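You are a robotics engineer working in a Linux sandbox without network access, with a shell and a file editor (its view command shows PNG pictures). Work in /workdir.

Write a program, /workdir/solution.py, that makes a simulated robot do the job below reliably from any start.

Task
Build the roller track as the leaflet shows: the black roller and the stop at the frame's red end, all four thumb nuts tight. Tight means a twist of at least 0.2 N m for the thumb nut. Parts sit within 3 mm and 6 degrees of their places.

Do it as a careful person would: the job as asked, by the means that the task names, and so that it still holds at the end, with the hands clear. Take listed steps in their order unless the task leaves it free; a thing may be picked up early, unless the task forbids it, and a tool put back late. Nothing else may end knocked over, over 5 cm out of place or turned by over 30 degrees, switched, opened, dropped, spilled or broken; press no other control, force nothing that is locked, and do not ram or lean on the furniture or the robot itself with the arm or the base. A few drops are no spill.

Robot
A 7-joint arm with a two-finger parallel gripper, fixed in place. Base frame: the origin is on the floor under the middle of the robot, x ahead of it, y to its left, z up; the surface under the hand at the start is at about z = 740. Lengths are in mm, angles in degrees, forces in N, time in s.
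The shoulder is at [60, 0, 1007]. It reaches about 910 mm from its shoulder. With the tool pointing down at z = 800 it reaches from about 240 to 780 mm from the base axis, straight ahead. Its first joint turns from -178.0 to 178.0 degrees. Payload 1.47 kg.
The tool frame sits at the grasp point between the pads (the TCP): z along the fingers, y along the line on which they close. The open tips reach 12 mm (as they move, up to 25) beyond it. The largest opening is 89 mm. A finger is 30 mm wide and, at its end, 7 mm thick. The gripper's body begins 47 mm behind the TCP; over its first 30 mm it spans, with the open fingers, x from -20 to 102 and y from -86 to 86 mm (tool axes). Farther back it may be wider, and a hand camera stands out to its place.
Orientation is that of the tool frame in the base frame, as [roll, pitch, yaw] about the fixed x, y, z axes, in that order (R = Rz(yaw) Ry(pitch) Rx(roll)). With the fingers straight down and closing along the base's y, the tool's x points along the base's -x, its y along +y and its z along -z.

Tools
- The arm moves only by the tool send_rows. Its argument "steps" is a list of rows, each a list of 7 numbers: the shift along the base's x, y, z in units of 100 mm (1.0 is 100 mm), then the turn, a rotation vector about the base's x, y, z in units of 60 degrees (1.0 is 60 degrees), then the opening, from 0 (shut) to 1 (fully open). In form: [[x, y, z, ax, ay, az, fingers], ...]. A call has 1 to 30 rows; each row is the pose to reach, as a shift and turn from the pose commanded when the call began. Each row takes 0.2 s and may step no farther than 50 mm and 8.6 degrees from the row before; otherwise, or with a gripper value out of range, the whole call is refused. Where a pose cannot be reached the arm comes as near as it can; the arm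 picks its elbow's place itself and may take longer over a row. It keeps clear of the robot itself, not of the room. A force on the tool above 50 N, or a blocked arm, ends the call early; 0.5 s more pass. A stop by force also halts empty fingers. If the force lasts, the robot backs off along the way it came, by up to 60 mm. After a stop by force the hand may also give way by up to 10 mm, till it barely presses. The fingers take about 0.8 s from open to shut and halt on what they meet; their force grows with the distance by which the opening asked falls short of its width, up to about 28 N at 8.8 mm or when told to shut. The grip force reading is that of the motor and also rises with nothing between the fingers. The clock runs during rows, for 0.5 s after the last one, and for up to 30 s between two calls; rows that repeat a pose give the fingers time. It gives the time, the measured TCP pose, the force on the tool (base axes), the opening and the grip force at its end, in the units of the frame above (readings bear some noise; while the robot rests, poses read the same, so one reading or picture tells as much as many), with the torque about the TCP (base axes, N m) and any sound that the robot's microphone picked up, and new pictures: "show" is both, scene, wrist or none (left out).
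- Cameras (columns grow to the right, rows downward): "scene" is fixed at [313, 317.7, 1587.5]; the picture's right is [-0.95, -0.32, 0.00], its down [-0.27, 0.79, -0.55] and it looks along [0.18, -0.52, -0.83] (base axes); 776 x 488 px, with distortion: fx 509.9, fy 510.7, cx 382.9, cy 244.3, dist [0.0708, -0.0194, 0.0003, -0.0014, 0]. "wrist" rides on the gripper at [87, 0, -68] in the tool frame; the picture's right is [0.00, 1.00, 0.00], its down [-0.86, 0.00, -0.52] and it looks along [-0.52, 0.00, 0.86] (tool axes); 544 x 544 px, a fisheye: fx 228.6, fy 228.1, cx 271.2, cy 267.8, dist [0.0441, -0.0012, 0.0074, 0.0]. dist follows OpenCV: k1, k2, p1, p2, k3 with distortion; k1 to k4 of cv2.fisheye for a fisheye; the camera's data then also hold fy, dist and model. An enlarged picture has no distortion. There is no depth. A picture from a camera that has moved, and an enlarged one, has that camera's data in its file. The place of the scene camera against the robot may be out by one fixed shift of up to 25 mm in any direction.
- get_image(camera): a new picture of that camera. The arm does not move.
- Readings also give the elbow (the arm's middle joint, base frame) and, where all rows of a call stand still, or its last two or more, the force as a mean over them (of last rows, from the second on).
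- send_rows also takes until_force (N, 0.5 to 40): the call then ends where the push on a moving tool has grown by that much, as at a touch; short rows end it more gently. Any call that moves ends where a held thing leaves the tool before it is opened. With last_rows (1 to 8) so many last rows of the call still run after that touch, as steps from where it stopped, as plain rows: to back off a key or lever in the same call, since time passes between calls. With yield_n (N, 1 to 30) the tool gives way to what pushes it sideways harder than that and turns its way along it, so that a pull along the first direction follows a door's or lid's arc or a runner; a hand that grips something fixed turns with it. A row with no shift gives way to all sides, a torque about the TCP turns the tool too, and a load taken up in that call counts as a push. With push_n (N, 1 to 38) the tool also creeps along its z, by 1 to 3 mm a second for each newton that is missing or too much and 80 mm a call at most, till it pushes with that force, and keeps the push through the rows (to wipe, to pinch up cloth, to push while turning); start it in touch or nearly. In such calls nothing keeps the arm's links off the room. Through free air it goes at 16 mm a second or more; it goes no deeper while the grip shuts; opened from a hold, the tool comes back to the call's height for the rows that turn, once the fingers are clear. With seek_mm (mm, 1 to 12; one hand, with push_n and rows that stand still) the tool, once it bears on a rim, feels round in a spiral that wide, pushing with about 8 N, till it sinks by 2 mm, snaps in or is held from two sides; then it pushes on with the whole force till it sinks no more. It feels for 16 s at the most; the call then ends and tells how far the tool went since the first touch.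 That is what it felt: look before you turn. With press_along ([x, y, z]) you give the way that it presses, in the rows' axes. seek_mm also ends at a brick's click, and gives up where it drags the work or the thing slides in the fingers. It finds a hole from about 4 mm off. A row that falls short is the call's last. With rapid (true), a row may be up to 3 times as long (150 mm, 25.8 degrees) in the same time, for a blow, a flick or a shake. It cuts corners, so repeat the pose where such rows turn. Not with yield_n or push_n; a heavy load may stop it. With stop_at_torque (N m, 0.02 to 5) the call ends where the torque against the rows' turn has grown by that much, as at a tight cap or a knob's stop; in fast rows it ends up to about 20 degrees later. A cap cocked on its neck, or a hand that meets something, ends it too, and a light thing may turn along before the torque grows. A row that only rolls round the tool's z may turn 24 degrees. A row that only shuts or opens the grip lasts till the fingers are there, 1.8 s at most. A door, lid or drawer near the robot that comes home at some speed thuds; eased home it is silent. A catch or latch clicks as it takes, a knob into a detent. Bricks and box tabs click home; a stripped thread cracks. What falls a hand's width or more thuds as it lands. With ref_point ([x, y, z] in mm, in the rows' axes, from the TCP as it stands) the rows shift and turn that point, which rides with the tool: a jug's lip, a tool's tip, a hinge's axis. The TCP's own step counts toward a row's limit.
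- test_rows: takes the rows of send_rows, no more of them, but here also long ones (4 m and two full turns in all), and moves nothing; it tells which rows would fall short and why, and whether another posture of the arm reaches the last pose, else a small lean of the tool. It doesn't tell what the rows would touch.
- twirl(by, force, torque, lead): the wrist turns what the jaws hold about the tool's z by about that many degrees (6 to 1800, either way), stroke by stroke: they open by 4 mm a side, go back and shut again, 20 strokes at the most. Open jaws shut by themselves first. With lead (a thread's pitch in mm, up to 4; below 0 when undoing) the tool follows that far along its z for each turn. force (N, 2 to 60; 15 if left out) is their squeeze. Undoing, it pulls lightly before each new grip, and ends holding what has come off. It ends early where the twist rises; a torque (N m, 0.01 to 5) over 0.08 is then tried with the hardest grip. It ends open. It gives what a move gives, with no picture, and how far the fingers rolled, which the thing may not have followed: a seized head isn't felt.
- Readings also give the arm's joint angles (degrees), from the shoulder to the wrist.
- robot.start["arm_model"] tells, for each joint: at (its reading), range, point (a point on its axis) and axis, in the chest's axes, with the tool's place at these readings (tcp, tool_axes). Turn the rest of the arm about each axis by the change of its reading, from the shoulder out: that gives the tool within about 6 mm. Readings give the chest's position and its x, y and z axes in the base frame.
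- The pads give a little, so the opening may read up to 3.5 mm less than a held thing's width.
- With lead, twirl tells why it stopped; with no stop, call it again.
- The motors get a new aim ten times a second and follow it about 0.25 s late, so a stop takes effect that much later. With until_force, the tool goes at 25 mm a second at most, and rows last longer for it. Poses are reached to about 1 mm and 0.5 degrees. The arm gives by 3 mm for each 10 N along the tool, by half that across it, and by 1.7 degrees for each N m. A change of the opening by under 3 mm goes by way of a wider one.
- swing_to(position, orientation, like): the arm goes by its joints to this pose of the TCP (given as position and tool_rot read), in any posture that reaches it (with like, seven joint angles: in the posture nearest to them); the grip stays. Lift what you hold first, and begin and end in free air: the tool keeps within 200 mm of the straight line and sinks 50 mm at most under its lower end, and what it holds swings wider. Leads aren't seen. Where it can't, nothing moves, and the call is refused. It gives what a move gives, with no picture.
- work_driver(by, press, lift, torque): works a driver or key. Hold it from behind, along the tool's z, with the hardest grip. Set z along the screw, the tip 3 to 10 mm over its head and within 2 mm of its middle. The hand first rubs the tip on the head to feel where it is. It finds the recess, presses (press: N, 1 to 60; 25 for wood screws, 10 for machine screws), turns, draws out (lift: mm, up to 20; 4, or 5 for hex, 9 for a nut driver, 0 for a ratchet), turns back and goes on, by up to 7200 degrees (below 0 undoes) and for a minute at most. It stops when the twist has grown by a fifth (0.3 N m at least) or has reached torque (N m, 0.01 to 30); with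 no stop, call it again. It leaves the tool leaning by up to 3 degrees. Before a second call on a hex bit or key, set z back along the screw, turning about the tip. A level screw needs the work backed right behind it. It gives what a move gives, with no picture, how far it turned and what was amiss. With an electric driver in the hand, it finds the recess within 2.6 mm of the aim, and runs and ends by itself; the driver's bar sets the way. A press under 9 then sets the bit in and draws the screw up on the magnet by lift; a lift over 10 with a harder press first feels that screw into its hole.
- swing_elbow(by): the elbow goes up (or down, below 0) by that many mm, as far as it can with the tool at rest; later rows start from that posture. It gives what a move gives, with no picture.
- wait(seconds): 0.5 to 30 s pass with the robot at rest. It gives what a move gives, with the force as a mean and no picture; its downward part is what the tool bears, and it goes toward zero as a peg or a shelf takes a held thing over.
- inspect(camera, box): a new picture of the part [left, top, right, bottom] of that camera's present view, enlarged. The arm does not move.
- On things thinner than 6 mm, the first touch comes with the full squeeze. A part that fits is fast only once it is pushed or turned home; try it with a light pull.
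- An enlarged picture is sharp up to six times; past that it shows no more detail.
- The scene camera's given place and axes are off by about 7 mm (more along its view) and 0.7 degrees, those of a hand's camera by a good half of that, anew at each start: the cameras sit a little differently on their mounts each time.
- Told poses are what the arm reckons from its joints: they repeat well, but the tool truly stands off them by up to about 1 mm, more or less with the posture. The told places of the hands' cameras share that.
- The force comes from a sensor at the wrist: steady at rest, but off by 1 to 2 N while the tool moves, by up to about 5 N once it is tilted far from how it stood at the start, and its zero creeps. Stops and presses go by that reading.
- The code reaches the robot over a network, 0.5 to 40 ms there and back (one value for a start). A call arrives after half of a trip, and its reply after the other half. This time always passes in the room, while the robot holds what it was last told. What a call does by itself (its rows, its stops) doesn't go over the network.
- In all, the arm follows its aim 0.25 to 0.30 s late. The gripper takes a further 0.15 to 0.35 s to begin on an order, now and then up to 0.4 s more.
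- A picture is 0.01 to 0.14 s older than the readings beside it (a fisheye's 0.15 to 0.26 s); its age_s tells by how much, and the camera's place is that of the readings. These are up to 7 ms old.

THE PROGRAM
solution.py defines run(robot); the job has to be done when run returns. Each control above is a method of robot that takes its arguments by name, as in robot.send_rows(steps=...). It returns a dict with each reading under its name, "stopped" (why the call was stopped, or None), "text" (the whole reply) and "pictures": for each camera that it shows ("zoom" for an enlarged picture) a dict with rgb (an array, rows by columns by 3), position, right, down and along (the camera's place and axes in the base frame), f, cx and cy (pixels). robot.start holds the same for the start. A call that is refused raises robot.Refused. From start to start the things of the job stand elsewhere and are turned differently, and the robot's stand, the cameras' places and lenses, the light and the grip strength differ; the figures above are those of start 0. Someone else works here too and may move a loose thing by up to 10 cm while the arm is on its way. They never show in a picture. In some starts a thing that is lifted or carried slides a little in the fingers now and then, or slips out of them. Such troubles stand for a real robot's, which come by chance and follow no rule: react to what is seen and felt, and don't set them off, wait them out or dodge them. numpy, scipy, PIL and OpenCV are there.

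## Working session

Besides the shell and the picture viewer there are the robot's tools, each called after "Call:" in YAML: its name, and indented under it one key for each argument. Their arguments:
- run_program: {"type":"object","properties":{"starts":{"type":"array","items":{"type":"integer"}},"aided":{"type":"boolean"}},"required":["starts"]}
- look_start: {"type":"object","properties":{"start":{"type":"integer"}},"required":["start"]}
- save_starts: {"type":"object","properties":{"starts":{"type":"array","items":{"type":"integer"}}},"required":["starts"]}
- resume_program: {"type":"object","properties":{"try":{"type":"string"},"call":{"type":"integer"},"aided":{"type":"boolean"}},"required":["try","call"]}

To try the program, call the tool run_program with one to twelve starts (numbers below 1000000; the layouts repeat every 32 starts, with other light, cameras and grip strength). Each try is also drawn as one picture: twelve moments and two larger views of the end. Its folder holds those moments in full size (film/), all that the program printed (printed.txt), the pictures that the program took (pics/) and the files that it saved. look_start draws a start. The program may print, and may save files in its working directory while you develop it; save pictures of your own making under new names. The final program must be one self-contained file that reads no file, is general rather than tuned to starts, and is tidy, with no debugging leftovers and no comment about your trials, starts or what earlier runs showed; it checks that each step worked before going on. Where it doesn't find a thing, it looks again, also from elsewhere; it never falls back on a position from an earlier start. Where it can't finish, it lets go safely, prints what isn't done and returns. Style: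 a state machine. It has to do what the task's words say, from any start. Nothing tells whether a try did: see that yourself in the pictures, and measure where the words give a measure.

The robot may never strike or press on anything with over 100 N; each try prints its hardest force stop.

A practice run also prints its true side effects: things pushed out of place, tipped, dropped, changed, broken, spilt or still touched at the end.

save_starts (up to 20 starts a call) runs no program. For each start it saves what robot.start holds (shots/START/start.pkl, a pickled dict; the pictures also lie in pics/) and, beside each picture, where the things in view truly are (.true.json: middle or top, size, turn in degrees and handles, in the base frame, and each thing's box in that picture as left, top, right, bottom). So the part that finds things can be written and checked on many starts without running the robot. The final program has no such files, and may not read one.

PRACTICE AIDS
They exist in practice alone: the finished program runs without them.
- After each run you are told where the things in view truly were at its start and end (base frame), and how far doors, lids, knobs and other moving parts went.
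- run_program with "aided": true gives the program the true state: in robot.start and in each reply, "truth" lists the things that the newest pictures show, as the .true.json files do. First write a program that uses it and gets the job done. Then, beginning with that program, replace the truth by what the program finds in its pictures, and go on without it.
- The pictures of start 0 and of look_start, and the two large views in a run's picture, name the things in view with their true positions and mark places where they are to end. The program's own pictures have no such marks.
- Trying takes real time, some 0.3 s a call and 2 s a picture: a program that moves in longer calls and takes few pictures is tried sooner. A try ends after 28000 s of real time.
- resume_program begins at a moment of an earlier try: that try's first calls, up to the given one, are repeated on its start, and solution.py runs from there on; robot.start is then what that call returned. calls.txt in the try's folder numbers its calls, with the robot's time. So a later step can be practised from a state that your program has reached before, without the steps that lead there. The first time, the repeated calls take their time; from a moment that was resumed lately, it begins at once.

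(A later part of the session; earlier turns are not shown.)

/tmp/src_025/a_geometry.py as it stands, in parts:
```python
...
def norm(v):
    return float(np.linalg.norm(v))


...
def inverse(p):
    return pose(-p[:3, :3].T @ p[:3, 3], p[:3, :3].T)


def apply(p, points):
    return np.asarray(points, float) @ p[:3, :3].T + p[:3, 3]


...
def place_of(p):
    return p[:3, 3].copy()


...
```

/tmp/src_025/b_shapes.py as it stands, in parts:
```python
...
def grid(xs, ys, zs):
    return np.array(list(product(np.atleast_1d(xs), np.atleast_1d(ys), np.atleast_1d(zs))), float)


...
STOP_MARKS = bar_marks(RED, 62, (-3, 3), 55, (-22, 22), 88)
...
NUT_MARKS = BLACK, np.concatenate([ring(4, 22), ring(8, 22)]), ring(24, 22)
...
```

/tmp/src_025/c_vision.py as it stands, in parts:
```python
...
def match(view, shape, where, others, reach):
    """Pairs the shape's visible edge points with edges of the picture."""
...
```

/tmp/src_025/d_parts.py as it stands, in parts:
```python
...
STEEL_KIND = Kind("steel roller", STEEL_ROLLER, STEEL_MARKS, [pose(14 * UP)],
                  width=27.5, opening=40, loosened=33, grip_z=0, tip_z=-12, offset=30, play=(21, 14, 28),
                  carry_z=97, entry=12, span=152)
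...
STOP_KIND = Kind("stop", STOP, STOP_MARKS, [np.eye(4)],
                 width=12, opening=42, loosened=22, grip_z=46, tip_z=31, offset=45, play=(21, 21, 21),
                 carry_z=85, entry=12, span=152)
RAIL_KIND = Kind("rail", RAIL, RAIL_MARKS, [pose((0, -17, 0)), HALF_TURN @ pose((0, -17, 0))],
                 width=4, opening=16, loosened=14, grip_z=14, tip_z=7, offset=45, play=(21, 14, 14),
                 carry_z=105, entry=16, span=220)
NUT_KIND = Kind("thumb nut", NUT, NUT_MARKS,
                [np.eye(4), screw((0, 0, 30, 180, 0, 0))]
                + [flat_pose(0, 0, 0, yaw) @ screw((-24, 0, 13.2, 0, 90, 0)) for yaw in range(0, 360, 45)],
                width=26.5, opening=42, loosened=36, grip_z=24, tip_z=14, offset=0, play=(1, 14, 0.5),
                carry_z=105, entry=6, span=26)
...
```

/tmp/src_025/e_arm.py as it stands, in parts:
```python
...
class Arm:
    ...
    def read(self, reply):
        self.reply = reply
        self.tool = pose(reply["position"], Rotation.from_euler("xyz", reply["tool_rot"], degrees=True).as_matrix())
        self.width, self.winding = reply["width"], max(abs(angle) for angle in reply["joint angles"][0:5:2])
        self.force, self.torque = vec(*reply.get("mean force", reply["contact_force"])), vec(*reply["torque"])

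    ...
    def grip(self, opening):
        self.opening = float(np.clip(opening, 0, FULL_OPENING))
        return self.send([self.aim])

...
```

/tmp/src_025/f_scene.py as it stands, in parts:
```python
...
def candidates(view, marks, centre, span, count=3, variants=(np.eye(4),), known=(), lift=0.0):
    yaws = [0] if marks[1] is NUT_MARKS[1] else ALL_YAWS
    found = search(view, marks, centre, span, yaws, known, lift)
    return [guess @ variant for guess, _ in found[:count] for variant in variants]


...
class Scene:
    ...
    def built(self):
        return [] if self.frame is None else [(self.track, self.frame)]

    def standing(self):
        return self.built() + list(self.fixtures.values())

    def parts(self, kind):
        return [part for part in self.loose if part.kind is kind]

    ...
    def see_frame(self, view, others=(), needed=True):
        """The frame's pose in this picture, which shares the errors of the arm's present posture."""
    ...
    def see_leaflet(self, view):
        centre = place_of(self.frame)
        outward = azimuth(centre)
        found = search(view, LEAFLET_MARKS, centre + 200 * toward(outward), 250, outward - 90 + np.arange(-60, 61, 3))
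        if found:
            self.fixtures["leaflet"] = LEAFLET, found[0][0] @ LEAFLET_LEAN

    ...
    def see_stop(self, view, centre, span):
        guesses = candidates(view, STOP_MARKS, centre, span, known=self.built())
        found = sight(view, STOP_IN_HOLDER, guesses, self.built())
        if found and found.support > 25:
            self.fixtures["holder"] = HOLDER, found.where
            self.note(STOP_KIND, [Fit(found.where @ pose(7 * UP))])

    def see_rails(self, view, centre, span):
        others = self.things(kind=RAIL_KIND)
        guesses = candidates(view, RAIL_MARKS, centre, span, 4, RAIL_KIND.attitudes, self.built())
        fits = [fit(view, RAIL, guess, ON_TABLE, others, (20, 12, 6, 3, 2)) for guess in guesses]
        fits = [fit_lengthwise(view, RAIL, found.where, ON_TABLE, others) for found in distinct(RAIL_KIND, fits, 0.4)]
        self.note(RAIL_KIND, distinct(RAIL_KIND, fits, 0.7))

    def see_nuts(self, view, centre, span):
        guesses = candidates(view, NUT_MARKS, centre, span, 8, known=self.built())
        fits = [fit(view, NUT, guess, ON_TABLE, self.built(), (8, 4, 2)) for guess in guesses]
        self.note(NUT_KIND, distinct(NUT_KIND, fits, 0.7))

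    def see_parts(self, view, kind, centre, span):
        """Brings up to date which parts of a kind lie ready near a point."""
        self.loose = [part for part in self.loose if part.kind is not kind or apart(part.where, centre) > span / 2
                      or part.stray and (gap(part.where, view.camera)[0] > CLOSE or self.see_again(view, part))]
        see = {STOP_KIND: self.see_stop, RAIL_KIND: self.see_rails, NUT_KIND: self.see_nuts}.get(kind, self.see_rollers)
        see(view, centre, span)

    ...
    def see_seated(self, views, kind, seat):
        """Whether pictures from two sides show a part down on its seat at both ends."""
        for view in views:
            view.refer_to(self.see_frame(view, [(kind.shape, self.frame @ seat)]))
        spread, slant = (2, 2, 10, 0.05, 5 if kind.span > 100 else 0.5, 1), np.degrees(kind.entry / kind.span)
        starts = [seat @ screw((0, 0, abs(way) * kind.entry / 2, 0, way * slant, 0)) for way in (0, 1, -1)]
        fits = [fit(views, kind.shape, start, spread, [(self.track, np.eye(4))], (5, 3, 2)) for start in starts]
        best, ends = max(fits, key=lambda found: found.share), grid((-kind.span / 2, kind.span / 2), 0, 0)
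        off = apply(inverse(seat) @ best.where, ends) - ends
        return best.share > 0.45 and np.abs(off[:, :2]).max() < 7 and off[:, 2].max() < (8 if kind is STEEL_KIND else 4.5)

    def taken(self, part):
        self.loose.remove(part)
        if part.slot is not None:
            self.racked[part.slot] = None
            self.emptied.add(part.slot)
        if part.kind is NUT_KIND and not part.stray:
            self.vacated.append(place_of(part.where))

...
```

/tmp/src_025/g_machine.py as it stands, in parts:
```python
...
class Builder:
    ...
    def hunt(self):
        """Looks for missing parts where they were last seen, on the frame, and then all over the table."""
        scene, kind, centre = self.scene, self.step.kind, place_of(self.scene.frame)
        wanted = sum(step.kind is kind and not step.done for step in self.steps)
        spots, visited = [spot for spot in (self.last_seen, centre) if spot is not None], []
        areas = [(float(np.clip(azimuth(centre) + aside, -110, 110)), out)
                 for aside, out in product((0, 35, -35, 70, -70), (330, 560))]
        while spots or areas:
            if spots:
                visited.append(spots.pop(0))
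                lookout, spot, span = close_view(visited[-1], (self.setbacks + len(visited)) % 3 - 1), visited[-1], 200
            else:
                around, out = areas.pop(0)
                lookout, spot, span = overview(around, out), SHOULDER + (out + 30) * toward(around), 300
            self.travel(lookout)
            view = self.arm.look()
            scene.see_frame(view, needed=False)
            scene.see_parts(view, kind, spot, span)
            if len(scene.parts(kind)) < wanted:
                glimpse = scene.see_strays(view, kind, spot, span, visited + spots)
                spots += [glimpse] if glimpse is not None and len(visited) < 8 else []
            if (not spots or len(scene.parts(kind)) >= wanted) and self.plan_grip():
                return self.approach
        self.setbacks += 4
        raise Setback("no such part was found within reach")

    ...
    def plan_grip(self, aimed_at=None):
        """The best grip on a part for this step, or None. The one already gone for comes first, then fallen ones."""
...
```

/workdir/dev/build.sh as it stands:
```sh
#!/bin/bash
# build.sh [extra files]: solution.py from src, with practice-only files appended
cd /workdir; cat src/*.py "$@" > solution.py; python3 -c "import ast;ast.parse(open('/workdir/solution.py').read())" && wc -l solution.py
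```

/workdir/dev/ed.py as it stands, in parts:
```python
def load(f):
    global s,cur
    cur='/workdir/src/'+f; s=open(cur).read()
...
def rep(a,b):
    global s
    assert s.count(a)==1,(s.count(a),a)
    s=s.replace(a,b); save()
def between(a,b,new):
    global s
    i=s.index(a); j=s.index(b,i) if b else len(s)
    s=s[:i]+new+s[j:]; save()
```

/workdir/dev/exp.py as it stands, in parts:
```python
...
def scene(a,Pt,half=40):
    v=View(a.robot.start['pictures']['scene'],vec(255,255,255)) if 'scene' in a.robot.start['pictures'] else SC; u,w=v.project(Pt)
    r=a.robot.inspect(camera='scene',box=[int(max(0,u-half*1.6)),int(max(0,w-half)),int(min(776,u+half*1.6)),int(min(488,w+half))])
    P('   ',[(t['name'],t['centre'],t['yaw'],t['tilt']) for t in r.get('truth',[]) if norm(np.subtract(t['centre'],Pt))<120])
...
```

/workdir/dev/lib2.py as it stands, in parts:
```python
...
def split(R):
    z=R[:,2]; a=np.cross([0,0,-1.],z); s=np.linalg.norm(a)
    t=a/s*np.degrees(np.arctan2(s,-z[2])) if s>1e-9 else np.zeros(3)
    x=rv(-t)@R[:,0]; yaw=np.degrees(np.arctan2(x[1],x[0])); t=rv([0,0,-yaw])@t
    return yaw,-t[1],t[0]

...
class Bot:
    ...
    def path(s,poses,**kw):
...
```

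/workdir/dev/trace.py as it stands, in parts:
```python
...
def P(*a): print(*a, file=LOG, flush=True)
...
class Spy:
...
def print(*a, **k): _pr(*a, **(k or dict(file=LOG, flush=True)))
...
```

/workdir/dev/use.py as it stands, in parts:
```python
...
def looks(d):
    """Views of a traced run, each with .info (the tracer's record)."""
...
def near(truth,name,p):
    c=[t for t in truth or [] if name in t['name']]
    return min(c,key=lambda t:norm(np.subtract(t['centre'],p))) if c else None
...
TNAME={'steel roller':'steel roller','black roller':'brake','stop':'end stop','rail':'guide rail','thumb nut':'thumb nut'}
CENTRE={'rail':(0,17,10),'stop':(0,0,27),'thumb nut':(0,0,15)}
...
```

```bash
cd /workdir && for s in 42 67; do n=$(grep -n "== approach | stop" runs/025_start$s/log.txt | head -1 | cut -d: -f1); sed -n "$n,$((n+16))p" runs/025_start$s/log.txt | cut -c1-180; done
cat > /tmp/t2.py <<'EOF'
import glob,pickle,numpy as np
for d in sorted(glob.glob('/workdir/runs/02[45]_start*')):
    L=pickle.load(open(d+'/looks.pkl','rb')); out=[]; 
    for name in ('stop holder','roller rack','track frame'):
        last=None
        for k,l in enumerate(L):
            for t in l['truth'] or []:
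                if t['name']==name:
                    c=np.r_[t['centre'][:2],t['yaw']]
                    if last is not None and np.abs(c-last).max()>2.5: out.append((name,k,l['state'],l['step'][:12],(c-last).round().tolist()))
                    last=c
    print(d[-11:],*out)
EOF
python3 /tmp/t2.py
```

```text
== approach | stop in slot 8 
  #140 t223.1 n16  [ 369.  -745.3  849.8] [ 24.9   0.1 -36.2] e [-0.3 -0.1  0.2] F [-0.1  1.5  0.1] T [-0.11  0.02 -0.02] w 41.6 0.1 q [ -53   59  -23   65   40   25 -115] S600  
  #141 LOOK 37
      parts 0.4s (385.9 -784.2 747.0 | -0.00 -0.00 24.95)
== take | stop in slot 8 
  #142 t226.4 n1  [ 374.4 -759.9  830.1] [ 24.9   0.1 -35.8] e [-0.1 -0.2 -0.1] F [0.2 1.3 0.2] T [-0.14  0.02 -0.03] w 41.6 0.1 q [ -55   65  -23   57   39   28 -113] S617  
  #143 t228.7 n8 until_for=8 [ 383.5 -779.3  801.2] [ 25.    0.  -35.8] e [ 0.1 -0.4  0.2] F [-0.2  1.7  0.4] T [-0.16  0.   -0.03] w 41.6 0.0 q [ -58   76  -24   40   36   32 -107
  #144 t230.2 n1  [ 383.8 -779.2  801.3] [ 24.9   0.2 -36. ] e [ 0.4 -0.3  0.3] F [0.1 1.6 0.9] T [-0.18 -0.07 -0.04] w 12.0 27.5 q [ -58   76  -24   40   36   32 -108] S639  
  #145 t231.5 n3  [ 376.3 -762.9  825.2] [ 24.9   0.1 -35.8] e [ 0.3  0.  -0.1] F [-0.1  1.8 -0.3] T [-0.17  0.   -0.03] w 12.0 28.1 q [ -56   66  -23   55   38   28 -112] S621  
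== align | stop in slot 8 held (0.0 0.0 55.9 | 180.00 0.00 0.00)
  #146 t235.9 n17  [ 419.9 -212.7  851.7] [ 3.8 -0.1 -0. ] e [ 0.6  0.5 -0.2] F [ 0.5 -0.1 -0.3] T [0.   0.04 0.  ] w 12.0 28.3 q [ 34   1 -65 137   1  42 -35] S354  
  #147 LOOK 38
      held STOP q0.91 s46 (419.2 -213.4 795.8 | 0.02 0.10 3.73) moved (-0.7 -0.6 -0.0 | 0.02 0.00 -0.07) 0.1s
      fit track q0.93 s300 (429.5 -366.7 739.9 | 0.01 0.01 93.73) moved (0.2 -0.3 -0.1 | 0.01 0.01 0.05) 0.1s
== insert | stop in slot 8 held (0.7 0.6 55.9 | 179.98 -0.00 0.07)
  #148 t237.5 n2  [ 419.8 -213.1  841.8] [ 3.8 -0.1 -0. ] e [-0.3 -0.8 -0.1] F [ 0.2 -0.  -0.1] T [-0.01  0.    0.  ] w 12.0 27.9 q [ 34   4 -64 138   5  41 -38] S352  
  #149 t240.3 n13 yield_n=2 until_for=6.5 [ 420.4 -212.8  824.8] [ 3.8  0.5 -0. ] e [ 0.4 -0.1  7.9] F [-0.1 -0.2  0.1] T [0.04 0.01 0.01] w 12.0 27.1 q [ 31   8 -62 139  12  38 -4
== approach | stop in slot 8 
  #153 t307.6 n15  [723.6 477.  851.8] [ 97.6  14.7 -36.1] e [-0.2  0.1 -0.2] F [ 0.2 -0.2 -0.5] T [ 0.01 -0.04 -0.01] w 41.6 0.0 q [ 25  59  16  64 -35  22 -45] S604  
  #154 LOOK 40
      parts 0.4s (761.4 528.8 747.0 | -0.00 0.00 97.30)
== take | stop in slot 8 
  #155 t311.2 n1  [739.  477.6 832.8] [ 97.6  14.8 -36.1] e [0.  0.5 0.2] F [ 0.3 -0.1 -0.6] T [-0.02 -0.04 -0.01] w 41.6 0.0 q [ 26  65  17  57 -34  23 -48] S618  
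  #156 t313.4 n8 until_for=8 [759.3 479.9 803.5] [ 97.1  14.8 -36. ] e [-0.6  0.1  0. ] F [-0.2 -0.1 -0.5] T [ 0.01 -0.06 -0.01] w 41.6 0.1 q [ 27  75  18  42 -32  27 -52] S638  
  #157 t315.0 n1  [760.3 479.8 805.3] [ 97.2  14.6 -36.4] e [0.4 0.  1.8] F [ 0.2 -0.   1. ] T [-0.06 -0.17  0.  ] w 12.0 27.8 q [ 27  75  18  42 -32  27 -52] S638  
  #158 t316.5 n4  [742.1 477.1 827.4] [ 97.   14.9 -36. ] e [-0.4 -0.4 -0.4] F [ 0.  -0.1 -0.7] T [-0.04 -0.02  0.  ] w 12.0 28.0 q [ 26  66  17  55 -34  24 -48] S620  
== align | stop in slot 8 held (-48.5 0.0 59.0 | 180.00 -15.00 0.00)
  #159 t320.5 n15  [233.5 455.8 854.5] [91.  15.1 -0. ] e [-0.5 -0.5 -0.5] F [ 0.2  0.4 -1. ] T [-0.09  0.   -0.01] w 12.0 28.1 q [ 26   7  41 136   3  25 -27] S361  
  #160 LOOK 41
      held STOP q0.97 s86 (232.2 505.0 795.6 | -0.01 -0.10 91.02) moved (0.6 0.4 -0.0 | -0.01 0.00 0.02) 0.0s
      fit track q0.92 s331 (386.5 508.2 740.4 | 0.01 0.00 -178.74) moved (0.5 -0.3 0.4 | 0.01 0.00 0.08) 0.1s
== insert | stop in slot 8 held (-49.1 -0.4 59.0 | -179.99 -15.00 -0.02)
  #161 t322.1 n2  [233.9 456.1 845.8] [91.  15.1 -0. ] e [-0.2  0.3  0.5] F [ 0.1  0.3 -0.7] T [-0.08 -0.02 -0.01] w 12.0 27.9 q [ 27   9  40 136   1  24 -26] S360  
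  #162 t324.7 n13 yield_n=2 until_for=6.5 [233.9 455.9 831.1] [91.  14.8  0. ] e [-0.1 -0.  10.8] F [ 0.1  0.3 -0.3] T [-0.1  -0.02  0.  ] w 12.0 28.0 q [ 28  11  39 136  -2  22 -2
024_start27
024_start28
024_start30 ('stop holder', 31, 'approach', 'far rail', [0.0, -5.0, 0.0])
024_start31 ('stop holder', 41, 'align', 'stop in slot', [10.0, -5.0, 0.0])
024_start33
024_start34 ('stop holder', 30, 'align', 'stop in slot', [0.0, -9.0, 0.0])
024_start37
024_start38
024_start39
024_start47
024_start48 ('stop holder', 29, 'align', 'stop in slot', [1.0, -5.0, 0.0])
024_start52
025_start38
025_start42 ('stop holder', 41, 'approach', 'far rail', [4.0, -14.0, 0.0])
025_start44
025_start46
025_start52 ('stop holder', 39, 'check', 'stop in slot', [12.0, -8.0, 2.0])
025_start55 ('stop holder', 36, 'align', 'stop in slot', [9.0, -6.0, 0.0])
025_start57
025_start58 ('stop holder', 49, 'align', 'stop in slot', [2.0, -6.0, 0.0])
025_start59
025_start64
025_start65
025_start67 ('stop holder', 44, 'approach', 'far rail', [15.0, 3.0, 0.0])
```

```bash
cd /workdir && cat > dev/slips.py <<'EOF'
import glob,re,sys,numpy as np
for f in sorted(glob.glob('/workdir/runs/*/log.txt')):
    if f.split('/')[-2][:3]<(sys.argv[1] if len(sys.argv)>1 else '0'): continue
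    L=open(f).read().split('\n'); pick=None; st=''
    for n,l in enumerate(L):
        if l.startswith('=='): st=l; k=0
        m=re.match(r'\s+#\d+ t([\d.]+) n(\d+) .*?\[([^\]]*)\]',l)
        if m:
            p=np.array(m[3].split(),float); k+=1
            if st.startswith('== take') and k==3: pick=p; t0=float(m[1])
            if 'held thing left' in l and pick is not None: print(f.split('/')[-2],st[3:40].split(' held')[0],'dz %.0f dxy %.0f dt %.1f'%(p[2]-pick[2],np.hypot(*(p-pick)[:2]),float(m[1])-t0))
EOF
python3 dev/slips.py
```

```text
015_start3 align | steel roller in slot 3 dz 74 dxy 153 dt 3.2
016_start2 align | steel roller in slot 5 dz 73 dxy 127 dt 3.0
016_start3 align | steel roller in slot 5 dz 74 dxy 132 dt 3.1
016_start7 align | thumb nut on the far rail at  dz 38 dxy 0 dt 2.2Traceback (most recent call last):
  File "/workdir/dev/slips.py", line 9, in <module>
    p=np.array(m[3].split(),float); k+=1
ValueError: could not convert string to float: '0,'
```

```bash
cd /workdir && python3 dev/slips.py 017
```

```text
Traceback (most recent call last):
  File "/workdir/dev/slips.py", line 9, in <module>
    p=np.array(m[3].split(),float); k+=1
                                    ^
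NameError: name 'k' is not defined
```

```bash
cd /workdir && sed -i "s/pick=None; st=''/pick=None; st=''; k=0/; s/p=np.array(m\[3\].split(),float); k+=1/p=np.array(re.findall(r'\\\\[([^],]*)\\\\]',l)[0].split(),float); k+=1/" dev/slips.py; python3 dev/slips.py 016
```

```text
016_start2 align | steel roller in slot 5 dz 73 dxy 127 dt 3.0
016_start3 align | steel roller in slot 5 dz 74 dxy 132 dt 3.1
016_start7 align | thumb nut on the far rail at  dz 38 dxy 0 dt 2.2
019_start3 align | steel roller in slot 1 dz 73 dxy 206 dt 3.5
019_start6 align | thumb nut on the far rail at  dz 119 dxy 269 dt 30.0
020_start14 align | far rail dz 105 dxy 77 dt 3.0
020_start3 align | steel roller in slot 5 dz 40 dxy 3 dt 2.0
021_start12 align | far rail dz 59 dxy 4 dt 2.1
024_start31 align | steel roller in slot 4 dz 74 dxy 158 dt 3.1
024_start31 align | black roller in slot 7 dz 42 dxy 4 dt 1.9
025_start42 align | steel roller in slot 5 dz 68 dxy 5 dt 2.2
025_start52 align | near rail dz 105 dxy 105 dt 3.3
025_start57 align | steel roller in slot 6 dz 76 dxy 19 dt 2.3
025_start57 align | near rail dz 105 dxy 121 dt 3.2
025_start58 align | steel roller in slot 1 dz 74 dxy 88 dt 3.1
025_start58 align | steel roller in slot 3 dz 32 dxy 2 dt 1.9
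025_start58 align | steel roller in slot 3 dz 62 dxy 255 dt 4.6
025_start58 align | steel roller in slot 3 dz 58 dxy 2 dt 2.1
025_start65 align | black roller in slot 7 dz 71 dxy 7 dt 2.2
025_start67 align | steel roller in slot 1 dz 40 dxy 1 dt 2.1
025_start67 align | steel roller in slot 3 dz 74 dxy 161 dt 3.2
```

```bash
cd /workdir && cat > /tmp/e2.py <<'EOF'
exec(open('/workdir/dev/ed.py').read())
load('f_scene.py')
between("        best, ends = max(fits, key=lambda found: found.share), grid(","    def taken(",'''        ends, least = grid((-kind.span / 2, kind.span / 2), 0, 0), max(0.4, max(found.share for found in fits) - 0.1)
        offs = [apply(inverse(seat) @ found.where, ends) - ends for found in fits if found.share > least]
        return any(np.abs(off[:, :2]).max() < 7 and off[:, 2].max() < max(4.5, kind.entry / 2) for off in offs)

''')
rep("guesses = candidates(view, STOP_MARKS, centre, span, known=self.built())","guesses = candidates(view, STOP_MARKS, centre, span, known=self.standing())")
rep("RAIL_KIND.attitudes, self.built())","RAIL_KIND.attitudes, self.standing())")
rep("guesses = candidates(view, NUT_MARKS, centre, span, 8, known=self.built())","guesses = candidates(view, NUT_MARKS, centre, span, 8, known=self.standing())")
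load('g_machine.py')
rep("""            if len(scene.parts(kind)) < wanted:
""","""            if len(scene.parts(kind)) < wanted or not self.plan_grip():
""")
EOF
python3 /tmp/e2.py
cat > /tmp/t3.py <<'EOF'
exec(open('/workdir/dev/use.py').read())
# survey on stored looks: found parts against the truth
runs=sorted(os.path.basename(d) for d in glob.glob('/workdir/runs/02[45]_start*'))
for r in runs[int(sys.argv[1])::2]:
    V=looks(r); v=next(v for v in V if v.info['state']=='survey'); i=v.info
    S=Scene(); S.frame=i['frame']; c=place_of(S.frame); S.see_frame(v); S.see_leaflet(v)
    for kind, span in ((STEEL_KIND, 360), (STOP_KIND, 640), (RAIL_KIND, 600), (NUT_KIND, 340)): S.see_parts(v,kind,c,span)
    out=[]
    for kind in (STOP_KIND,RAIL_KIND,NUT_KIND):
        e=[]
        for p in S.parts(kind):
            q=apply(p.where,CENTRE[kind.name]); t=near(i['truth'],TNAME[kind.name],q); e.append('%.0f'%norm(q-t['centre']) if t else '?')
        out.append(kind.name+':'+','.join(e))
    print(r,*out,flush=True)
EOF
python3 /tmp/t3.py 0 > /tmp/o0 & python3 /tmp/t3.py 1 > /tmp/o1; wait; cat /tmp/o0 /tmp/o1 | sort; cat dev/snap.py dev/x.py
```

```text
024_start27 stop:2 rail:2,2 thumb nut:1,2,0,1
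024_start28 stop:3 rail:2 thumb nut:2,2,3,3
024_start30 stop:2 rail:2,2 thumb nut:2,2,2
024_start31 stop:0 rail:1,1 thumb nut:0,1,1,6
024_start33 stop:0 rail:2,1 thumb nut:2,1,1,1
024_start34 stop:2 rail:2,2 thumb nut:1,1,1,1
024_start37 stop:1 rail:1,2 thumb nut:0,0,1,1
024_start38 stop:1 rail:2,1 thumb nut:2,1,1,1
024_start39 stop:1 rail:1,0 thumb nut:0,1,1,0
024_start47 stop:1 rail:1,2 thumb nut:1,1,1,1
024_start48 stop:0 rail:1,1 thumb nut:1,1,1,1
024_start52 stop:1 rail:1,2 thumb nut:1,0,0,0
025_start38 stop:1 rail:2,1 thumb nut:1,1,1,1
025_start42 stop:1 rail:2,2 thumb nut:2,2,2,2
025_start44 stop:1 rail:1,1 thumb nut:1,1,1,1
025_start46 stop:3 rail:2,2 thumb nut:2,3,2,2
025_start52 stop:1 rail:1,2 thumb nut:1,0,0,1
025_start55 stop:1 rail:1,2 thumb nut:1,1,2,1
025_start57 stop:3 rail:2,1 thumb nut:2,1,2,2
025_start58 stop:1 rail:0,1 thumb nut:2,2,1,1,124
025_start59 stop:0 rail:1,1 thumb nut:1,1,1,1
025_start64 stop:1 rail:2,2 thumb nut:0,0,1,1
025_start65 stop:1 rail:1,0 thumb nut:0,0,0,1
025_start67 stop:3 rail:2,1 thumb nut:2,2,2,2
# snap.py RUN LOOK -> dev/_snap.py : state of a traced run at a look, for resumed experiments
import sys,pickle,base64
L=pickle.load(open(f'/workdir/runs/{sys.argv[1]}/looks.pkl','rb'))[int(sys.argv[2])]
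L.pop('truth')
import numpy as np
def plain(x):
    if isinstance(x,np.ndarray): return {'__a':x.tolist()}
    if isinstance(x,dict): return {k:plain(v) for k,v in x.items()}
    if isinstance(x,(list,tuple)): return [plain(v) for v in x]
    if isinstance(x,np.generic): return x.item()
    return x
open('/workdir/dev/_snap.py','w').write('''
def _un(x):
    if isinstance(x, dict): return np.array(x['__a']) if '__a' in x else {k: _un(v) for k, v in x.items()}
    return [_un(v) for v in x] if isinstance(x, list) else x
SNAP = _un(%r)
def restored(robot):
    global B
    B = Builder(Spy(robot)); B.state = 'exp'; i = SNAP; S = B.scene
    B.arm.mount, B.arm.table, S.frame, B.held = i['mount'], i['table'], i['frame'], i['held']
    B.steps = leaflet_steps(np.sign(S.frame[:3, 1] @ (place_of(S.frame) - SHOULDER)))
    for s, d in zip(B.steps, i['done']):
        s.done = d
        if d: S.track = S.track.joined(s.kind.shape, shifted(s.seat, -6 * UP) if s.kind is NUT_KIND else s.seat, s.kind is RAIL_KIND)
    B.step = next((s for s in B.steps if s.name == i['step']), None)
    S.fixtures = {k: ({'leaflet': LEAFLET, 'rack': RACK, 'holder': HOLDER}[k], w) for k, w in i['fixtures'].items()}
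    K = {k.name: k for k in (STEEL_KIND, BLACK_KIND, STOP_KIND, RAIL_KIND, NUT_KIND)}
    S.loose = [Part(K[n], w, *s) for n, w, *s in i['loose']]; S.vacated = i.get('vacated', [])
    for p in S.loose:
        if p.slot is not None: S.racked[p.slot] = p.kind
    if B.held is not None: B.arm.opening = 0
    return B
''' % plain(L))
print('call',L['n'],L['state'],L['step'])
def run(robot):
    B = restored(robot)
    B.find_frame = B.approach
    try: B.run()
    except Exception: P(traceback.format_exc()); _pr(traceback.format_exc()[-400:])
    P('END', B.arm.reply['time']); _pr('done', sum(s.done for s in B.steps))
```

```bash
cd /workdir && cat > dev/drop.py <<'EOF'


# ======== practice-only: lets parts fall on the way, to exercise the recovery ========
WATCHDOG = 2600
ODDS = {'steel roller': 0.4, 'black roller': 0.6, 'stop': 0.0, 'rail': 0.7, 'thumb nut': 0.5}
DROP = dict(armed=False, rng=None, count={})
_take = Builder.take
def take(b):
    DROP['armed'] = False
    r = _take(b)
    if DROP['rng'] is None: DROP['rng'] = np.random.default_rng(int(abs(b.scene.frame[0, 3]) * 1000))
    DROP['armed'] = b.grip.rest is None and DROP['count'].get(b.step.name, 0) < 1 and DROP['rng'].random() < ODDS[b.step.kind.name]
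    return r
Builder.take = take
def send_rows(s, **k):
    if s.last and s.last.get('time', 0) - s.start.get('time', 0) > WATCHDOG: raise RuntimeError('watchdog')
    if DROP['armed'] and B.state == 'align':
        DROP['armed'] = False; DROP['count'][B.step.name] = 1
        steps = [list(r) for r in k['steps']]; at = int(DROP['rng'].integers(0, max(1, min(12, len(steps) - 2))))
        steps = steps[:at + 4]
        for r in steps[at:]: r[6] = (B.step.kind.width + 16) / 89
        s.r.send_rows(steps=steps); out = s.r.send_rows(steps=[[0, 0, 0, 0, 0, 0, 0]]); s.n += 2
        P('DROPPED', B.step.name, 'row', at); out['stopped'] = 'dropped for practice'
    else:
        out = s.r.send_rows(**k); s.n += 1
    s.last = out; return out
Spy.send_rows = send_rows
EOF
dev/build.sh dev/trace.py dev/drop.py
```

```text
1835 solution.py
```

Call:
run_program:
  starts: [32,35,36,40,41,43,45,49,50,51,53,54]
  aided: true

```text
start 32: the program ran to its end; ended at 2300 s after 638 calls; force stops 1, the hardest at 50 N; side effects: none; picture: runs/026_start32/film.png
truly, at the start (base frame, mm): track frame middle [464.0, -261.0, 773.0], turned -93.0 degrees; steel roller middle [351.0, 51.0, 763.0], turned -1.0 degrees; steel roller middle [404.0, 50.0, 763.0], turned -1.0 degrees; steel roller middle [510.0, 48.0, 763.0], turned -1.0 degrees; steel roller middle [563.0, 47.0, 763.0], turned -1.0 degrees; steel roller middle [616.0, 46.0, 763.0], turned -1.0 degrees; steel roller middle [669.0, 45.0, 763.0], turned -1.0 degrees; brake roller middle [457.0, 49.0, 763.0], turned -1.0 degrees; end stop middle [508.0, -692.0, 774.0], turned -105.0 degrees; guide rail middle [446.0, -519.0, 750.0], turned -4.0 degrees; guide rail middle [455.0, -586.0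, 750.0], turned 0.0 degrees; thumb nut middle [299.0, -108.0, 755.0], turned 50.0 degrees; thumb nut middle [312.0, -289.0, 755.0], turned -1.0 degrees; thumb nut middle [288.0, -230.0, 755.0], turned 151.0 degrees; thumb nut middle [312.0, -420.0, 755.0], turned -88.0 degrees
truly, at the end (base frame, mm): track frame middle [464.0, -261.0, 773.0], turned -93.0 degrees; steel roller middle [473.0, -104.0, 781.0], turned -93.0 degrees; steel roller middle [470.0, -147.0, 781.0], turned -93.0 degrees; steel roller middle [469.0, -192.0, 781.0], turned 87.0 degrees; steel roller middle [547.0, 38.0, 772.0], turned -165.0 degrees; steel roller middle [466.0, -236.0, 781.0], turned 87.0 degrees; steel roller middle [461.0, -323.0, 781.0], turned -93.0 degrees; brake roller middle [458.0, -368.0, 781.0], turned -93.0 degrees; end stop middle [456.0, -412.0, 797.0], turned -93.0 degrees; guide rail middle [555.0, -263.0, 800.0], turned -93.0 degrees; guide rail middle [373.0, -253.0, 800.0], turned 87.0 degrees; thumb nut middle [511.0, -398.0, 775.0], turned -141.0 degrees; thumb nut middle [289.0, -230.0, 755.0], turned 45.0 degrees; thumb nut middle [554.0, -373.0, 809.0], turned 133.0 degrees; thumb nut middle [566.0, -153.0, 809.0], turned 13.0 degrees
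solution.py:1506: UserWarning: Gimbal lock detected. Setting third angle to zero since it is not possible to uniquely determine all angles.
  scene.see_strays(view, kind, spot, 110)
done 12

start 35: the program ran to its end; ended at 1880 s after 670 calls; force stops 0; side effects: none; picture: runs/026_start35/film.png
truly, at the start (base frame, mm): track frame middle [384.0, 507.0, 773.0], turned -179.0 degrees; steel roller middle [23.0, 325.0, 763.0], turned 87.0 degrees; steel roller middle [26.0, 378.0, 763.0], turned 87.0 degrees; steel roller middle [31.0, 484.0, 763.0], turned 87.0 degrees; steel roller middle [34.0, 537.0, 763.0], turned 87.0 degrees; steel roller middle [36.0, 590.0, 763.0], turned 87.0 degrees; steel roller middle [39.0, 643.0, 763.0], turned 87.0 degrees; brake roller middle [28.0, 431.0, 763.0], turned 87.0 degrees; end stop middle [761.0, 528.0, 774.0], turned 7.0 degrees; guide rail middle [605.0, 428.0, 750.0], turned 88.0 degrees; guide rail middle [687.0, 487.0, 750.0], turned 90.0 degrees; thumb nut middle [314.0, 306.0, 755.0], turned -173.0 degrees; thumb nut middle [405.0, 329.0, 755.0], turned -36.0 degrees; thumb nut middle [506.0, 354.0, 755.0], turned -174.0 degrees; thumb nut middle [458.0, 338.0, 755.0], turned -91.0 degrees; roller rack middle [31.0, 483.0, 755.0], turned 87.0 degrees
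truly, at the end (base frame, mm): track frame middle [384.0, 507.0, 773.0], turned -179.0 degrees; steel roller middle [541.0, 511.0, 781.0], turned -179.0 degrees; steel roller middle [498.0, 510.0, 781.0], turned 1.0 degrees; steel roller middle [453.0, 509.0, 781.0], turned 1.0 degrees; steel roller middle [410.0, 508.0, 781.0], turned 1.0 degrees; steel roller middle [366.0, 506.0, 781.0], turned -179.0 degrees; steel roller middle [321.0, 506.0, 781.0], turned 1.0 degrees; brake roller middle [277.0, 505.0, 781.0], turned -179.0 degrees; end stop middle [233.0, 504.0, 797.0], turned 1.0 degrees; guide rail middle [386.0, 598.0, 800.0], turned 1.0 degrees; guide rail middle [390.0, 415.0, 800.0], turned -179.0 degrees; thumb nut middle [275.0, 601.0, 809.0], turned -180.0 degrees; thumb nut middle [495.0, 605.0, 809.0], turned -52.0 degrees; thumb nut middle [499.0, 413.0, 809.0], turned 117.0 degrees; thumb nut middle [279.0, 409.0, 809.0], turned -104.0 degrees; stop holder middle [782.0, 530.0, 753.0], turned 7.0 degrees
solution.py:1506: UserWarning: Gimbal lock detected. Setting third angle to zero since it is not possible to uniquely determine all angles.
  scene.see_strays(view, kind, spot, 110)
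done 14

start 36: the program ran to its end; ended at 1520 s after 680 calls; force stops 0; side effects: none; picture: runs/026_start36/film.png
truly, at the start (base frame, mm): track frame middle [542.0, -302.0, 773.0], turned -91.0 degrees; steel roller middle [363.0, 20.0, 763.0], turned -5.0 degrees; steel roller middle [416.0, 15.0, 763.0], turned -5.0 degrees; steel roller middle [521.0, 5.0, 763.0], turned -5.0 degrees; steel roller middle [574.0, 0.0, 763.0], turned -5.0 degrees; steel roller middle [627.0, -5.0, 763.0], turned -5.0 degrees; steel roller middle [680.0, -10.0, 763.0], turned -5.0 degrees; brake roller middle [469.0, 10.0, 763.0], turned -5.0 degrees; end stop middle [482.0, -729.0, 774.0], turned -62.0 degrees; guide rail middle [456.0, -565.0, 750.0], turned 3.0 degrees; guide rail middle [455.0, -635.0, 750.0], turned 1.0 degrees; thumb nut middle [352.0, -200.0, 755.0], turned 146.0 degrees; thumb nut middle [312.0, -280.0, 755.0], turned -20.0 degrees; thumb nut middle [382.0, -336.0, 755.0], turned 102.0 degrees; thumb nut middle [366.0, -454.0, 755.0], turned 63.0 degrees
truly, at the end (base frame, mm): track frame middle [541.0, -303.0, 773.0], turned -91.0 degrees; steel roller middle [542.0, -190.0, 781.0], turned -91.0 degrees; steel roller middle [542.0, -146.0, 781.0], turned -90.0 degrees; steel roller middle [562.0, -120.0, 754.0], turned -83.0 degrees; steel roller middle [541.0, -233.0, 781.0], turned 89.0 degrees; steel roller middle [541.0, -321.0, 781.0], turned -91.0 degrees; steel roller middle [540.0, -365.0, 781.0], turned -91.0 degrees; brake roller middle [541.0, -410.0, 781.0], turned -90.0 degrees; end stop middle [540.0, -454.0, 797.0], turned -91.0 degrees; guide rail middle [633.0, -302.0, 800.0], turned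 -91.0 degrees; guide rail middle [450.0, -300.0, 800.0], turned 89.0 degrees; thumb nut middle [444.0, -409.0, 809.0], turned 62.0 degrees; thumb nut middle [636.0, -411.0, 809.0], turned -30.0 degrees; thumb nut middle [638.0, -191.0, 809.0], turned 107.0 degrees; thumb nut middle [446.0, -189.0, 809.0], turned 53.0 degrees; roller rack middle [523.0, 5.0, 755.0], turned -6.0 degrees
done 14

start 40: the simulator could not run this start; take another

start 41: the program ran to its end; ended at 1385 s after 360 calls; force stops 0; side effects: none; picture: runs/026_start41/film.png
truly, at the start (base frame, mm): track frame middle [573.0, 263.0, 773.0], turned -46.0 degrees; steel roller middle [244.0, 391.0, 763.0], turned 50.0 degrees; steel roller middle [278.0, 432.0, 763.0], turned 50.0 degrees; steel roller middle [346.0, 514.0, 763.0], turned 50.0 degrees; steel roller middle [380.0, 555.0, 763.0], turned 50.0 degrees; steel roller middle [413.0, 596.0, 763.0], turned 50.0 degrees; steel roller middle [447.0, 637.0, 763.0], turned 50.0 degrees; brake roller middle [312.0, 473.0, 763.0], turned 50.0 degrees; end stop middle [892.0, 1.0, 774.0], turned -53.0 degrees; guide rail middle [710.0, 49.0, 750.0], turned 43.0 degrees; guide rail middle [772.0, 13.0, 750.0], turned 45.0 degrees; thumb nut middle [321.0, 223.0, 755.0], turned -5.0 degrees; thumb nut middle [558.0, 59.0, 755.0], turned 150.0 degrees; thumb nut middle [444.0, 93.0, 755.0], turned 159.0 degrees; thumb nut middle [529.0, 1.0, 755.0], turned -34.0 degrees; roller rack middle [345.0, 513.0, 755.0], turned 50.0 degrees
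truly, at the end (base frame, mm): track frame middle [573.0, 263.0, 773.0], turned -46.0 degrees; steel roller middle [464.0, 376.0, 781.0], turned -46.0 degrees; steel roller middle [494.0, 345.0, 781.0], turned 134.0 degrees; steel roller middle [525.0, 312.0, 781.0], turned -46.0 degrees; steel roller middle [555.0, 281.0, 781.0], turned -46.0 degrees; steel roller middle [586.0, 250.0, 781.0], turned -46.0 degrees; steel roller middle [616.0, 218.0, 781.0], turned -46.0 degrees; brake roller middle [647.0, 186.0, 781.0], turned -46.0 degrees; end stop middle [678.0, 154.0, 797.0], turned -46.0 degrees; guide rail middle [717.0, 83.0, 743.0], turned 43.0 degrees; guide rail middle [637.0, 329.0, 800.0], turned -46.0 degrees; thumb nut middle [321.0, 223.0, 755.0], turned -5.0 degrees; thumb nut middle [558.0, 59.0, 755.0], turned 150.0 degrees; thumb nut middle [444.0, 93.0, 755.0], turned 159.0 degrees; thumb nut middle [529.0, 1.0, 755.0], turned -34.0 degrees; stop holder middle [891.0, 1.0, 753.0], turned -53.0 degrees
done 9

start 43: the program ran to its end; ended at 2074 s after 673 calls; force stops 0; side effects: none; picture: runs/026_start43/film.png
truly, at the start (base frame, mm): track frame middle [342.0, 546.0, 773.0], turned -1.0 degrees; steel roller middle [25.0, 314.0, 763.0], turned 84.0 degrees; steel roller middle [30.0, 366.0, 763.0], turned 84.0 degrees; steel roller middle [41.0, 472.0, 763.0], turned 84.0 degrees; steel roller middle [47.0, 525.0, 763.0], turned 84.0 degrees; steel roller middle [53.0, 577.0, 763.0], turned 84.0 degrees; steel roller middle [58.0, 630.0, 763.0], turned 84.0 degrees; brake roller middle [36.0, 419.0, 763.0], turned 84.0 degrees; end stop middle [694.0, 500.0, 774.0], turned 0.0 degrees; guide rail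 middle [754.0, 449.0, 750.0], turned 91.0 degrees; guide rail middle [615.0, 464.0, 750.0], turned 88.0 degrees; thumb nut middle [178.0, 310.0, 755.0], turned -19.0 degrees; thumb nut middle [341.0, 350.0, 755.0], turned -70.0 degrees; thumb nut middle [216.0, 379.0, 755.0], turned -108.0 degrees; thumb nut middle [390.0, 278.0, 755.0], turned -45.0 degrees; roller rack middle [41.0, 471.0, 755.0], turned 84.0 degrees
truly, at the end (base frame, mm): track frame middle [342.0, 546.0, 773.0], turned -1.0 degrees; steel roller middle [184.0, 550.0, 781.0], turned -1.0 degrees; steel roller middle [228.0, 549.0, 781.0], turned -1.0 degrees; steel roller middle [273.0, 548.0, 781.0], turned -1.0 degrees; steel roller middle [316.0, 548.0, 781.0], turned -1.0 degrees; steel roller middle [360.0, 547.0, 781.0], turned -1.0 degrees; steel roller middle [405.0, 546.0, 781.0], turned -1.0 degrees; brake roller middle [449.0, 544.0, 781.0], turned -1.0 degrees; end stop middle [493.0, 545.0, 797.0], turned -1.0 degrees; guide rail middle [338.0, 454.0, 800.0], turned 179.0 degrees; guide rail middle [341.0, 639.0, 800.0], turned -1.0 degrees; thumb nut middle [451.0, 640.0, 809.0], turned -79.0 degrees; thumb nut middle [447.0, 448.0, 809.0], turned -105.0 degrees; thumb nut middle [254.0, 512.0, 794.0], turned 99.0 degrees; thumb nut middle [231.0, 645.0, 809.0], turned -32.0 degrees; stop holder middle [691.0, 499.0, 753.0], turned 5.0 degrees
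solution.py:1468: UserWarning: Gimbal lock detected. Setting third angle to zero since it is not possible to uniquely determine all angles.
  glimpse = scene.see_strays(view, kind, spot, span, visited + spots)
solution.py:1466: UserWarning: Gimbal lock detected. Setting third angle to zero since it is not possible to uniquely determine all angles.
  scene.see_parts(view, kind, spot, span)
done 13

start 45: the simulator could not run this start; take another

start 49: the program did not end by itself; ended at 2506 s after 298 calls; force stops 0; side effects: none; picture: runs/026_start49/film.png
truly, at the start (base frame, mm): track frame middle [592.0, 279.0, 773.0], turned -42.0 degrees; steel roller middle [192.0, 376.0, 763.0], turned 42.0 degrees; steel roller middle [231.0, 411.0, 763.0], turned 42.0 degrees; steel roller middle [311.0, 481.0, 763.0], turned 42.0 degrees; steel roller middle [350.0, 516.0, 763.0], turned 42.0 degrees; steel roller middle [390.0, 551.0, 763.0], turned 42.0 degrees; steel roller middle [430.0, 586.0, 763.0], turned 42.0 degrees; brake roller middle [271.0, 446.0, 763.0], turned 42.0 degrees; end stop middle [873.0, 5.0, 774.0], turned -71.0 degrees; guide rail middle [705.0, 56.0, 750.0], turned 44.0 degrees; guide rail middle [780.0, 42.0, 750.0], turned 45.0 degrees; thumb nut middle [290.0, 234.0, 755.0], turned -49.0 degrees; thumb nut middle [358.0, 277.0, 755.0], turned 26.0 degrees; thumb nut middle [462.0, 178.0, 755.0], turned 144.0 degrees; thumb nut middle [514.0, 130.0, 755.0], turned -108.0 degrees; roller rack middle [310.0, 481.0, 755.0], turned 42.0 degrees
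truly, at the end (base frame, mm): track frame middle [592.0, 279.0, 773.0], turned -42.0 degrees; steel roller middle [507.0, 355.0, 781.0], turned 138.0 degrees; steel roller middle [541.0, 325.0, 781.0], turned -42.0 degrees; steel roller middle [474.0, 384.0, 781.0], turned 138.0 degrees; steel roller middle [573.0, 296.0, 781.0], turned -42.0 degrees; steel roller middle [606.0, 266.0, 781.0], turned -42.0 degrees; steel roller middle [640.0, 237.0, 781.0], turned -42.0 degrees; brake roller middle [414.0, 438.0, 754.0], turned -48.0 degrees; end stop middle [873.0, 5.0, 774.0], turned -71.0 degrees; guide rail middle [705.0, 56.0, 750.0], turned 44.0 degrees; guide rail middle [780.0, 42.0, 750.0], turned 45.0 degrees; thumb nut middle [290.0, 234.0, 755.0], turned -49.0 degrees; thumb nut middle [358.0, 277.0, 755.0], turned 26.0 degrees; thumb nut middle [462.0, 178.0, 755.0], turned 144.0 degrees; thumb nut middle [514.0, 130.0, 755.0], turned -108.0 degrees

start 50: the program ran to its end; ended at 1114 s after 535 calls; force stops 0; side effects: none; picture: runs/026_start50/film.png
truly, at the start (base frame, mm): track frame middle [578.0, 28.0, 773.0], turned -84.0 degrees; steel roller middle [342.0, 393.0, 763.0], turned -8.0 degrees; steel roller middle [394.0, 386.0, 763.0], turned -8.0 degrees; steel roller middle [499.0, 371.0, 763.0], turned -8.0 degrees; steel roller middle [551.0, 363.0, 763.0], turned -8.0 degrees; steel roller middle [604.0, 356.0, 763.0], turned -8.0 degrees; steel roller middle [656.0, 348.0, 763.0], turned -8.0 degrees; brake roller middle [446.0, 378.0, 763.0], turned -8.0 degrees; end stop middle [668.0, -336.0, 774.0], turned -73.0 degrees; guide rail middle [640.0, -441.0, 750.0], turned 7.0 degrees; guide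 rail middle [494.0, -244.0, 750.0], turned -4.0 degrees; thumb nut middle [404.0, 135.0, 755.0], turned -73.0 degrees; thumb nut middle [389.0, 51.0, 755.0], turned -47.0 degrees; thumb nut middle [337.0, 25.0, 755.0], turned -172.0 degrees; thumb nut middle [384.0, -118.0, 755.0], turned -27.0 degrees; stop holder middle [668.0, -336.0, 753.0], turned -73.0 degrees
truly, at the end (base frame, mm): track frame middle [578.0, 28.0, 773.0], turned -84.0 degrees; steel roller middle [561.0, 184.0, 781.0], turned -84.0 degrees; steel roller middle [565.0, 140.0, 781.0], turned -84.0 degrees; steel roller middle [571.0, 97.0, 781.0], turned -84.0 degrees; steel roller middle [575.0, 52.0, 781.0], turned -84.0 degrees; steel roller middle [580.0, 10.0, 781.0], turned -84.0 degrees; steel roller middle [585.0, -35.0, 781.0], turned -83.0 degrees; brake roller middle [589.0, -78.0, 781.0], turned -84.0 degrees; end stop middle [595.0, -122.0, 797.0], turned -84.0 degrees; guide rail middle [487.0, 21.0, 800.0], turned 97.0 degrees; guide rail middle [669.0, 40.0, 800.0], turned -84.0 degrees; thumb nut middle [470.0, 130.0, 809.0], turned -102.0 degrees; thumb nut middle [661.0, 151.0, 809.0], turned 153.0 degrees; thumb nut middle [685.0, -68.0, 809.0], turned 154.0 degrees; thumb nut middle [494.0, -89.0, 809.0], turned -43.0 degrees; roller rack middle [498.0, 371.0, 755.0], turned -8.0 degrees
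done 14

start 51: the program ran to its end; ended at 1792 s after 368 calls; force stops 0; side effects: none; picture: runs/026_start51/film.png
truly, at the start (base frame, mm): track frame middle [647.0, 155.0, 773.0], turned -46.0 degrees; steel roller middle [258.0, 216.0, 763.0], turned 43.0 degrees; steel roller middle [296.0, 252.0, 763.0], turned 43.0 degrees; steel roller middle [374.0, 325.0, 763.0], turned 43.0 degrees; steel roller middle [413.0, 361.0, 763.0], turned 43.0 degrees; steel roller middle [452.0, 397.0, 763.0], turned 43.0 degrees; steel roller middle [490.0, 433.0, 763.0], turned 43.0 degrees; brake roller middle [335.0, 289.0, 763.0], turned 43.0 degrees; end stop middle [897.0, -123.0, 774.0], turned -35.0 degrees; guide rail middle [752.0, -65.0, 750.0], turned 45.0 degrees; guide rail middle [807.0, -93.0, 750.0], turned 45.0 degrees; thumb nut middle [483.0, -34.0, 755.0], turned 123.0 degrees; thumb nut middle [426.0, 118.0, 755.0], turned -80.0 degrees; thumb nut middle [503.0, 46.0, 755.0], turned -127.0 degrees; thumb nut middle [536.0, -63.0, 755.0], turned 160.0 degrees; roller rack middle [373.0, 324.0, 755.0], turned 43.0 degrees
truly, at the end (base frame, mm): track frame middle [647.0, 155.0, 773.0], turned -46.0 degrees; steel roller middle [752.0, 47.0, 781.0], turned -46.0 degrees; steel roller middle [722.0, 79.0, 781.0], turned -46.0 degrees; steel roller middle [691.0, 110.0, 781.0], turned 134.0 degrees; steel roller middle [661.0, 142.0, 781.0], turned -46.0 degrees; steel roller middle [630.0, 173.0, 781.0], turned -46.0 degrees; steel roller middle [599.0, 205.0, 781.0], turned 134.0 degrees; brake roller middle [568.0, 236.0, 781.0], turned -46.0 degrees; end stop middle [538.0, 268.0, 797.0], turned -46.0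 degrees; guide rail middle [769.0, -57.0, 745.0], turned 29.0 degrees; guide rail middle [807.0, -93.0, 750.0], turned 45.0 degrees; thumb nut middle [483.0, -34.0, 755.0], turned 123.0 degrees; thumb nut middle [426.0, 118.0, 755.0], turned -80.0 degrees; thumb nut middle [503.0, 46.0, 755.0], turned -127.0 degrees; thumb nut middle [536.0, -63.0, 755.0], turned 160.0 degrees; stop holder middle [907.0, -131.0, 753.0], turned -35.0 degrees
done 8

start 53: the program ran to its end; ended at 1362 s after 216 calls; force stops 0; side effects: none; picture: runs/026_start53/film.png
truly, at the start (base frame, mm): track frame middle [625.0, 231.0, 773.0], turned -44.0 degrees; steel roller middle [300.0, 390.0, 763.0], turned 48.0 degrees; steel roller middle [336.0, 429.0, 763.0], turned 48.0 degrees; steel roller middle [407.0, 508.0, 763.0], turned 48.0 degrees; steel roller middle [443.0, 547.0, 763.0], turned 48.0 degrees; steel roller middle [478.0, 586.0, 763.0], turned 48.0 degrees; steel roller middle [514.0, 625.0, 763.0], turned 48.0 degrees; brake roller middle [371.0, 469.0, 763.0], turned 48.0 degrees; end stop middle [863.0, -87.0, 774.0], turned -17.0 degrees; guide rail middle [757.0, 25.0, 750.0], turned 47.0 degrees; guide rail middle [791.0, -31.0, 750.0], turned 45.0 degrees; thumb nut middle [428.0, 116.0, 755.0], turned -116.0 degrees; thumb nut middle [583.0, 53.0, 755.0], turned -54.0 degrees; thumb nut middle [552.0, 93.0, 755.0], turned 121.0 degrees; thumb nut middle [559.0, -11.0, 755.0], turned -149.0 degrees
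truly, at the end (base frame, mm): track frame middle [625.0, 231.0, 773.0], turned -44.0 degrees; steel roller middle [543.0, 309.0, 781.0], turned 136.0 degrees; steel roller middle [513.0, 341.0, 781.0], turned -44.0 degrees; steel roller middle [456.0, 410.0, 754.0], turned -41.0 degrees; steel roller middle [576.0, 280.0, 781.0], turned -45.0 degrees; steel roller middle [607.0, 249.0, 781.0], turned -44.0 degrees; steel roller middle [640.0, 218.0, 781.0], turned -44.0 degrees; brake roller middle [370.0, 468.0, 763.0], turned 47.0 degrees; end stop middle [863.0, -87.0, 774.0], turned -17.0 degrees; guide rail middle [757.0, 25.0, 750.0], turned 47.0 degrees; guide rail middle [791.0, -31.0, 750.0], turned 45.0 degrees; thumb nut middle [428.0, 116.0, 755.0], turned -116.0 degrees; thumb nut middle [583.0, 53.0, 755.0], turned -54.0 degrees; thumb nut middle [552.0, 93.0, 755.0], turned 121.0 degrees; thumb nut middle [559.0, -11.0, 755.0], turned -149.0 degrees
done 5

start 54: the program ran to its end; ended at 1080 s after 527 calls; force stops 0; side effects: none; picture: runs/026_start54/film.png
truly, at the start (base frame, mm): track frame middle [572.0, 240.0, 773.0], turned -49.0 degrees; steel roller middle [166.0, 362.0, 763.0], turned 41.0 degrees; steel roller middle [205.0, 397.0, 763.0], turned 41.0 degrees; steel roller middle [285.0, 467.0, 763.0], turned 41.0 degrees; steel roller middle [325.0, 502.0, 763.0], turned 41.0 degrees; steel roller middle [365.0, 537.0, 763.0], turned 41.0 degrees; steel roller middle [405.0, 572.0, 763.0], turned 41.0 degrees; brake roller middle [245.0, 432.0, 763.0], turned 41.0 degrees; end stop middle [827.0, -36.0, 774.0], turned -33.0 degrees; guide rail middle [709.0, 49.0, 750.0], turned 41.0 degrees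; guide rail middle [736.0, -22.0, 750.0], turned 45.0 degrees; thumb nut middle [320.0, 189.0, 755.0], turned 34.0 degrees; thumb nut middle [452.0, 48.0, 755.0], turned 178.0 degrees; thumb nut middle [419.0, 139.0, 755.0], turned -157.0 degrees; thumb nut middle [529.0, 41.0, 755.0], turned -63.0 degrees; roller rack middle [285.0, 467.0, 755.0], turned 41.0 degrees
truly, at the end (base frame, mm): track frame middle [572.0, 239.0, 773.0], turned -49.0 degrees; steel roller middle [498.0, 326.0, 781.0], turned -49.0 degrees; steel roller middle [527.0, 293.0, 781.0], turned 130.0 degrees; steel roller middle [469.0, 359.0, 781.0], turned -49.0 degrees; steel roller middle [555.0, 258.0, 781.0], turned 131.0 degrees; steel roller middle [613.0, 192.0, 781.0], turned -49.0 degrees; steel roller middle [584.0, 226.0, 781.0], turned -49.0 degrees; brake roller middle [642.0, 159.0, 781.0], turned -49.0 degrees; end stop middle [671.0, 125.0, 797.0], turned -49.0 degrees; guide rail middle [640.0, 302.0, 800.0], turned -49.0 degrees; guide rail middle [501.0, 182.0, 800.0], turned 131.0 degrees; thumb nut middle [714.0, 221.0, 809.0], turned -5.0 degrees; thumb nut middle [569.0, 96.0, 809.0], turned 154.0 degrees; thumb nut middle [571.0, 388.0, 809.0], turned -167.0 degrees; thumb nut middle [425.0, 263.0, 809.0], turned 3.0 degrees; roller rack middle [284.0, 466.0, 755.0], turned 41.0 degrees
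done 14
```

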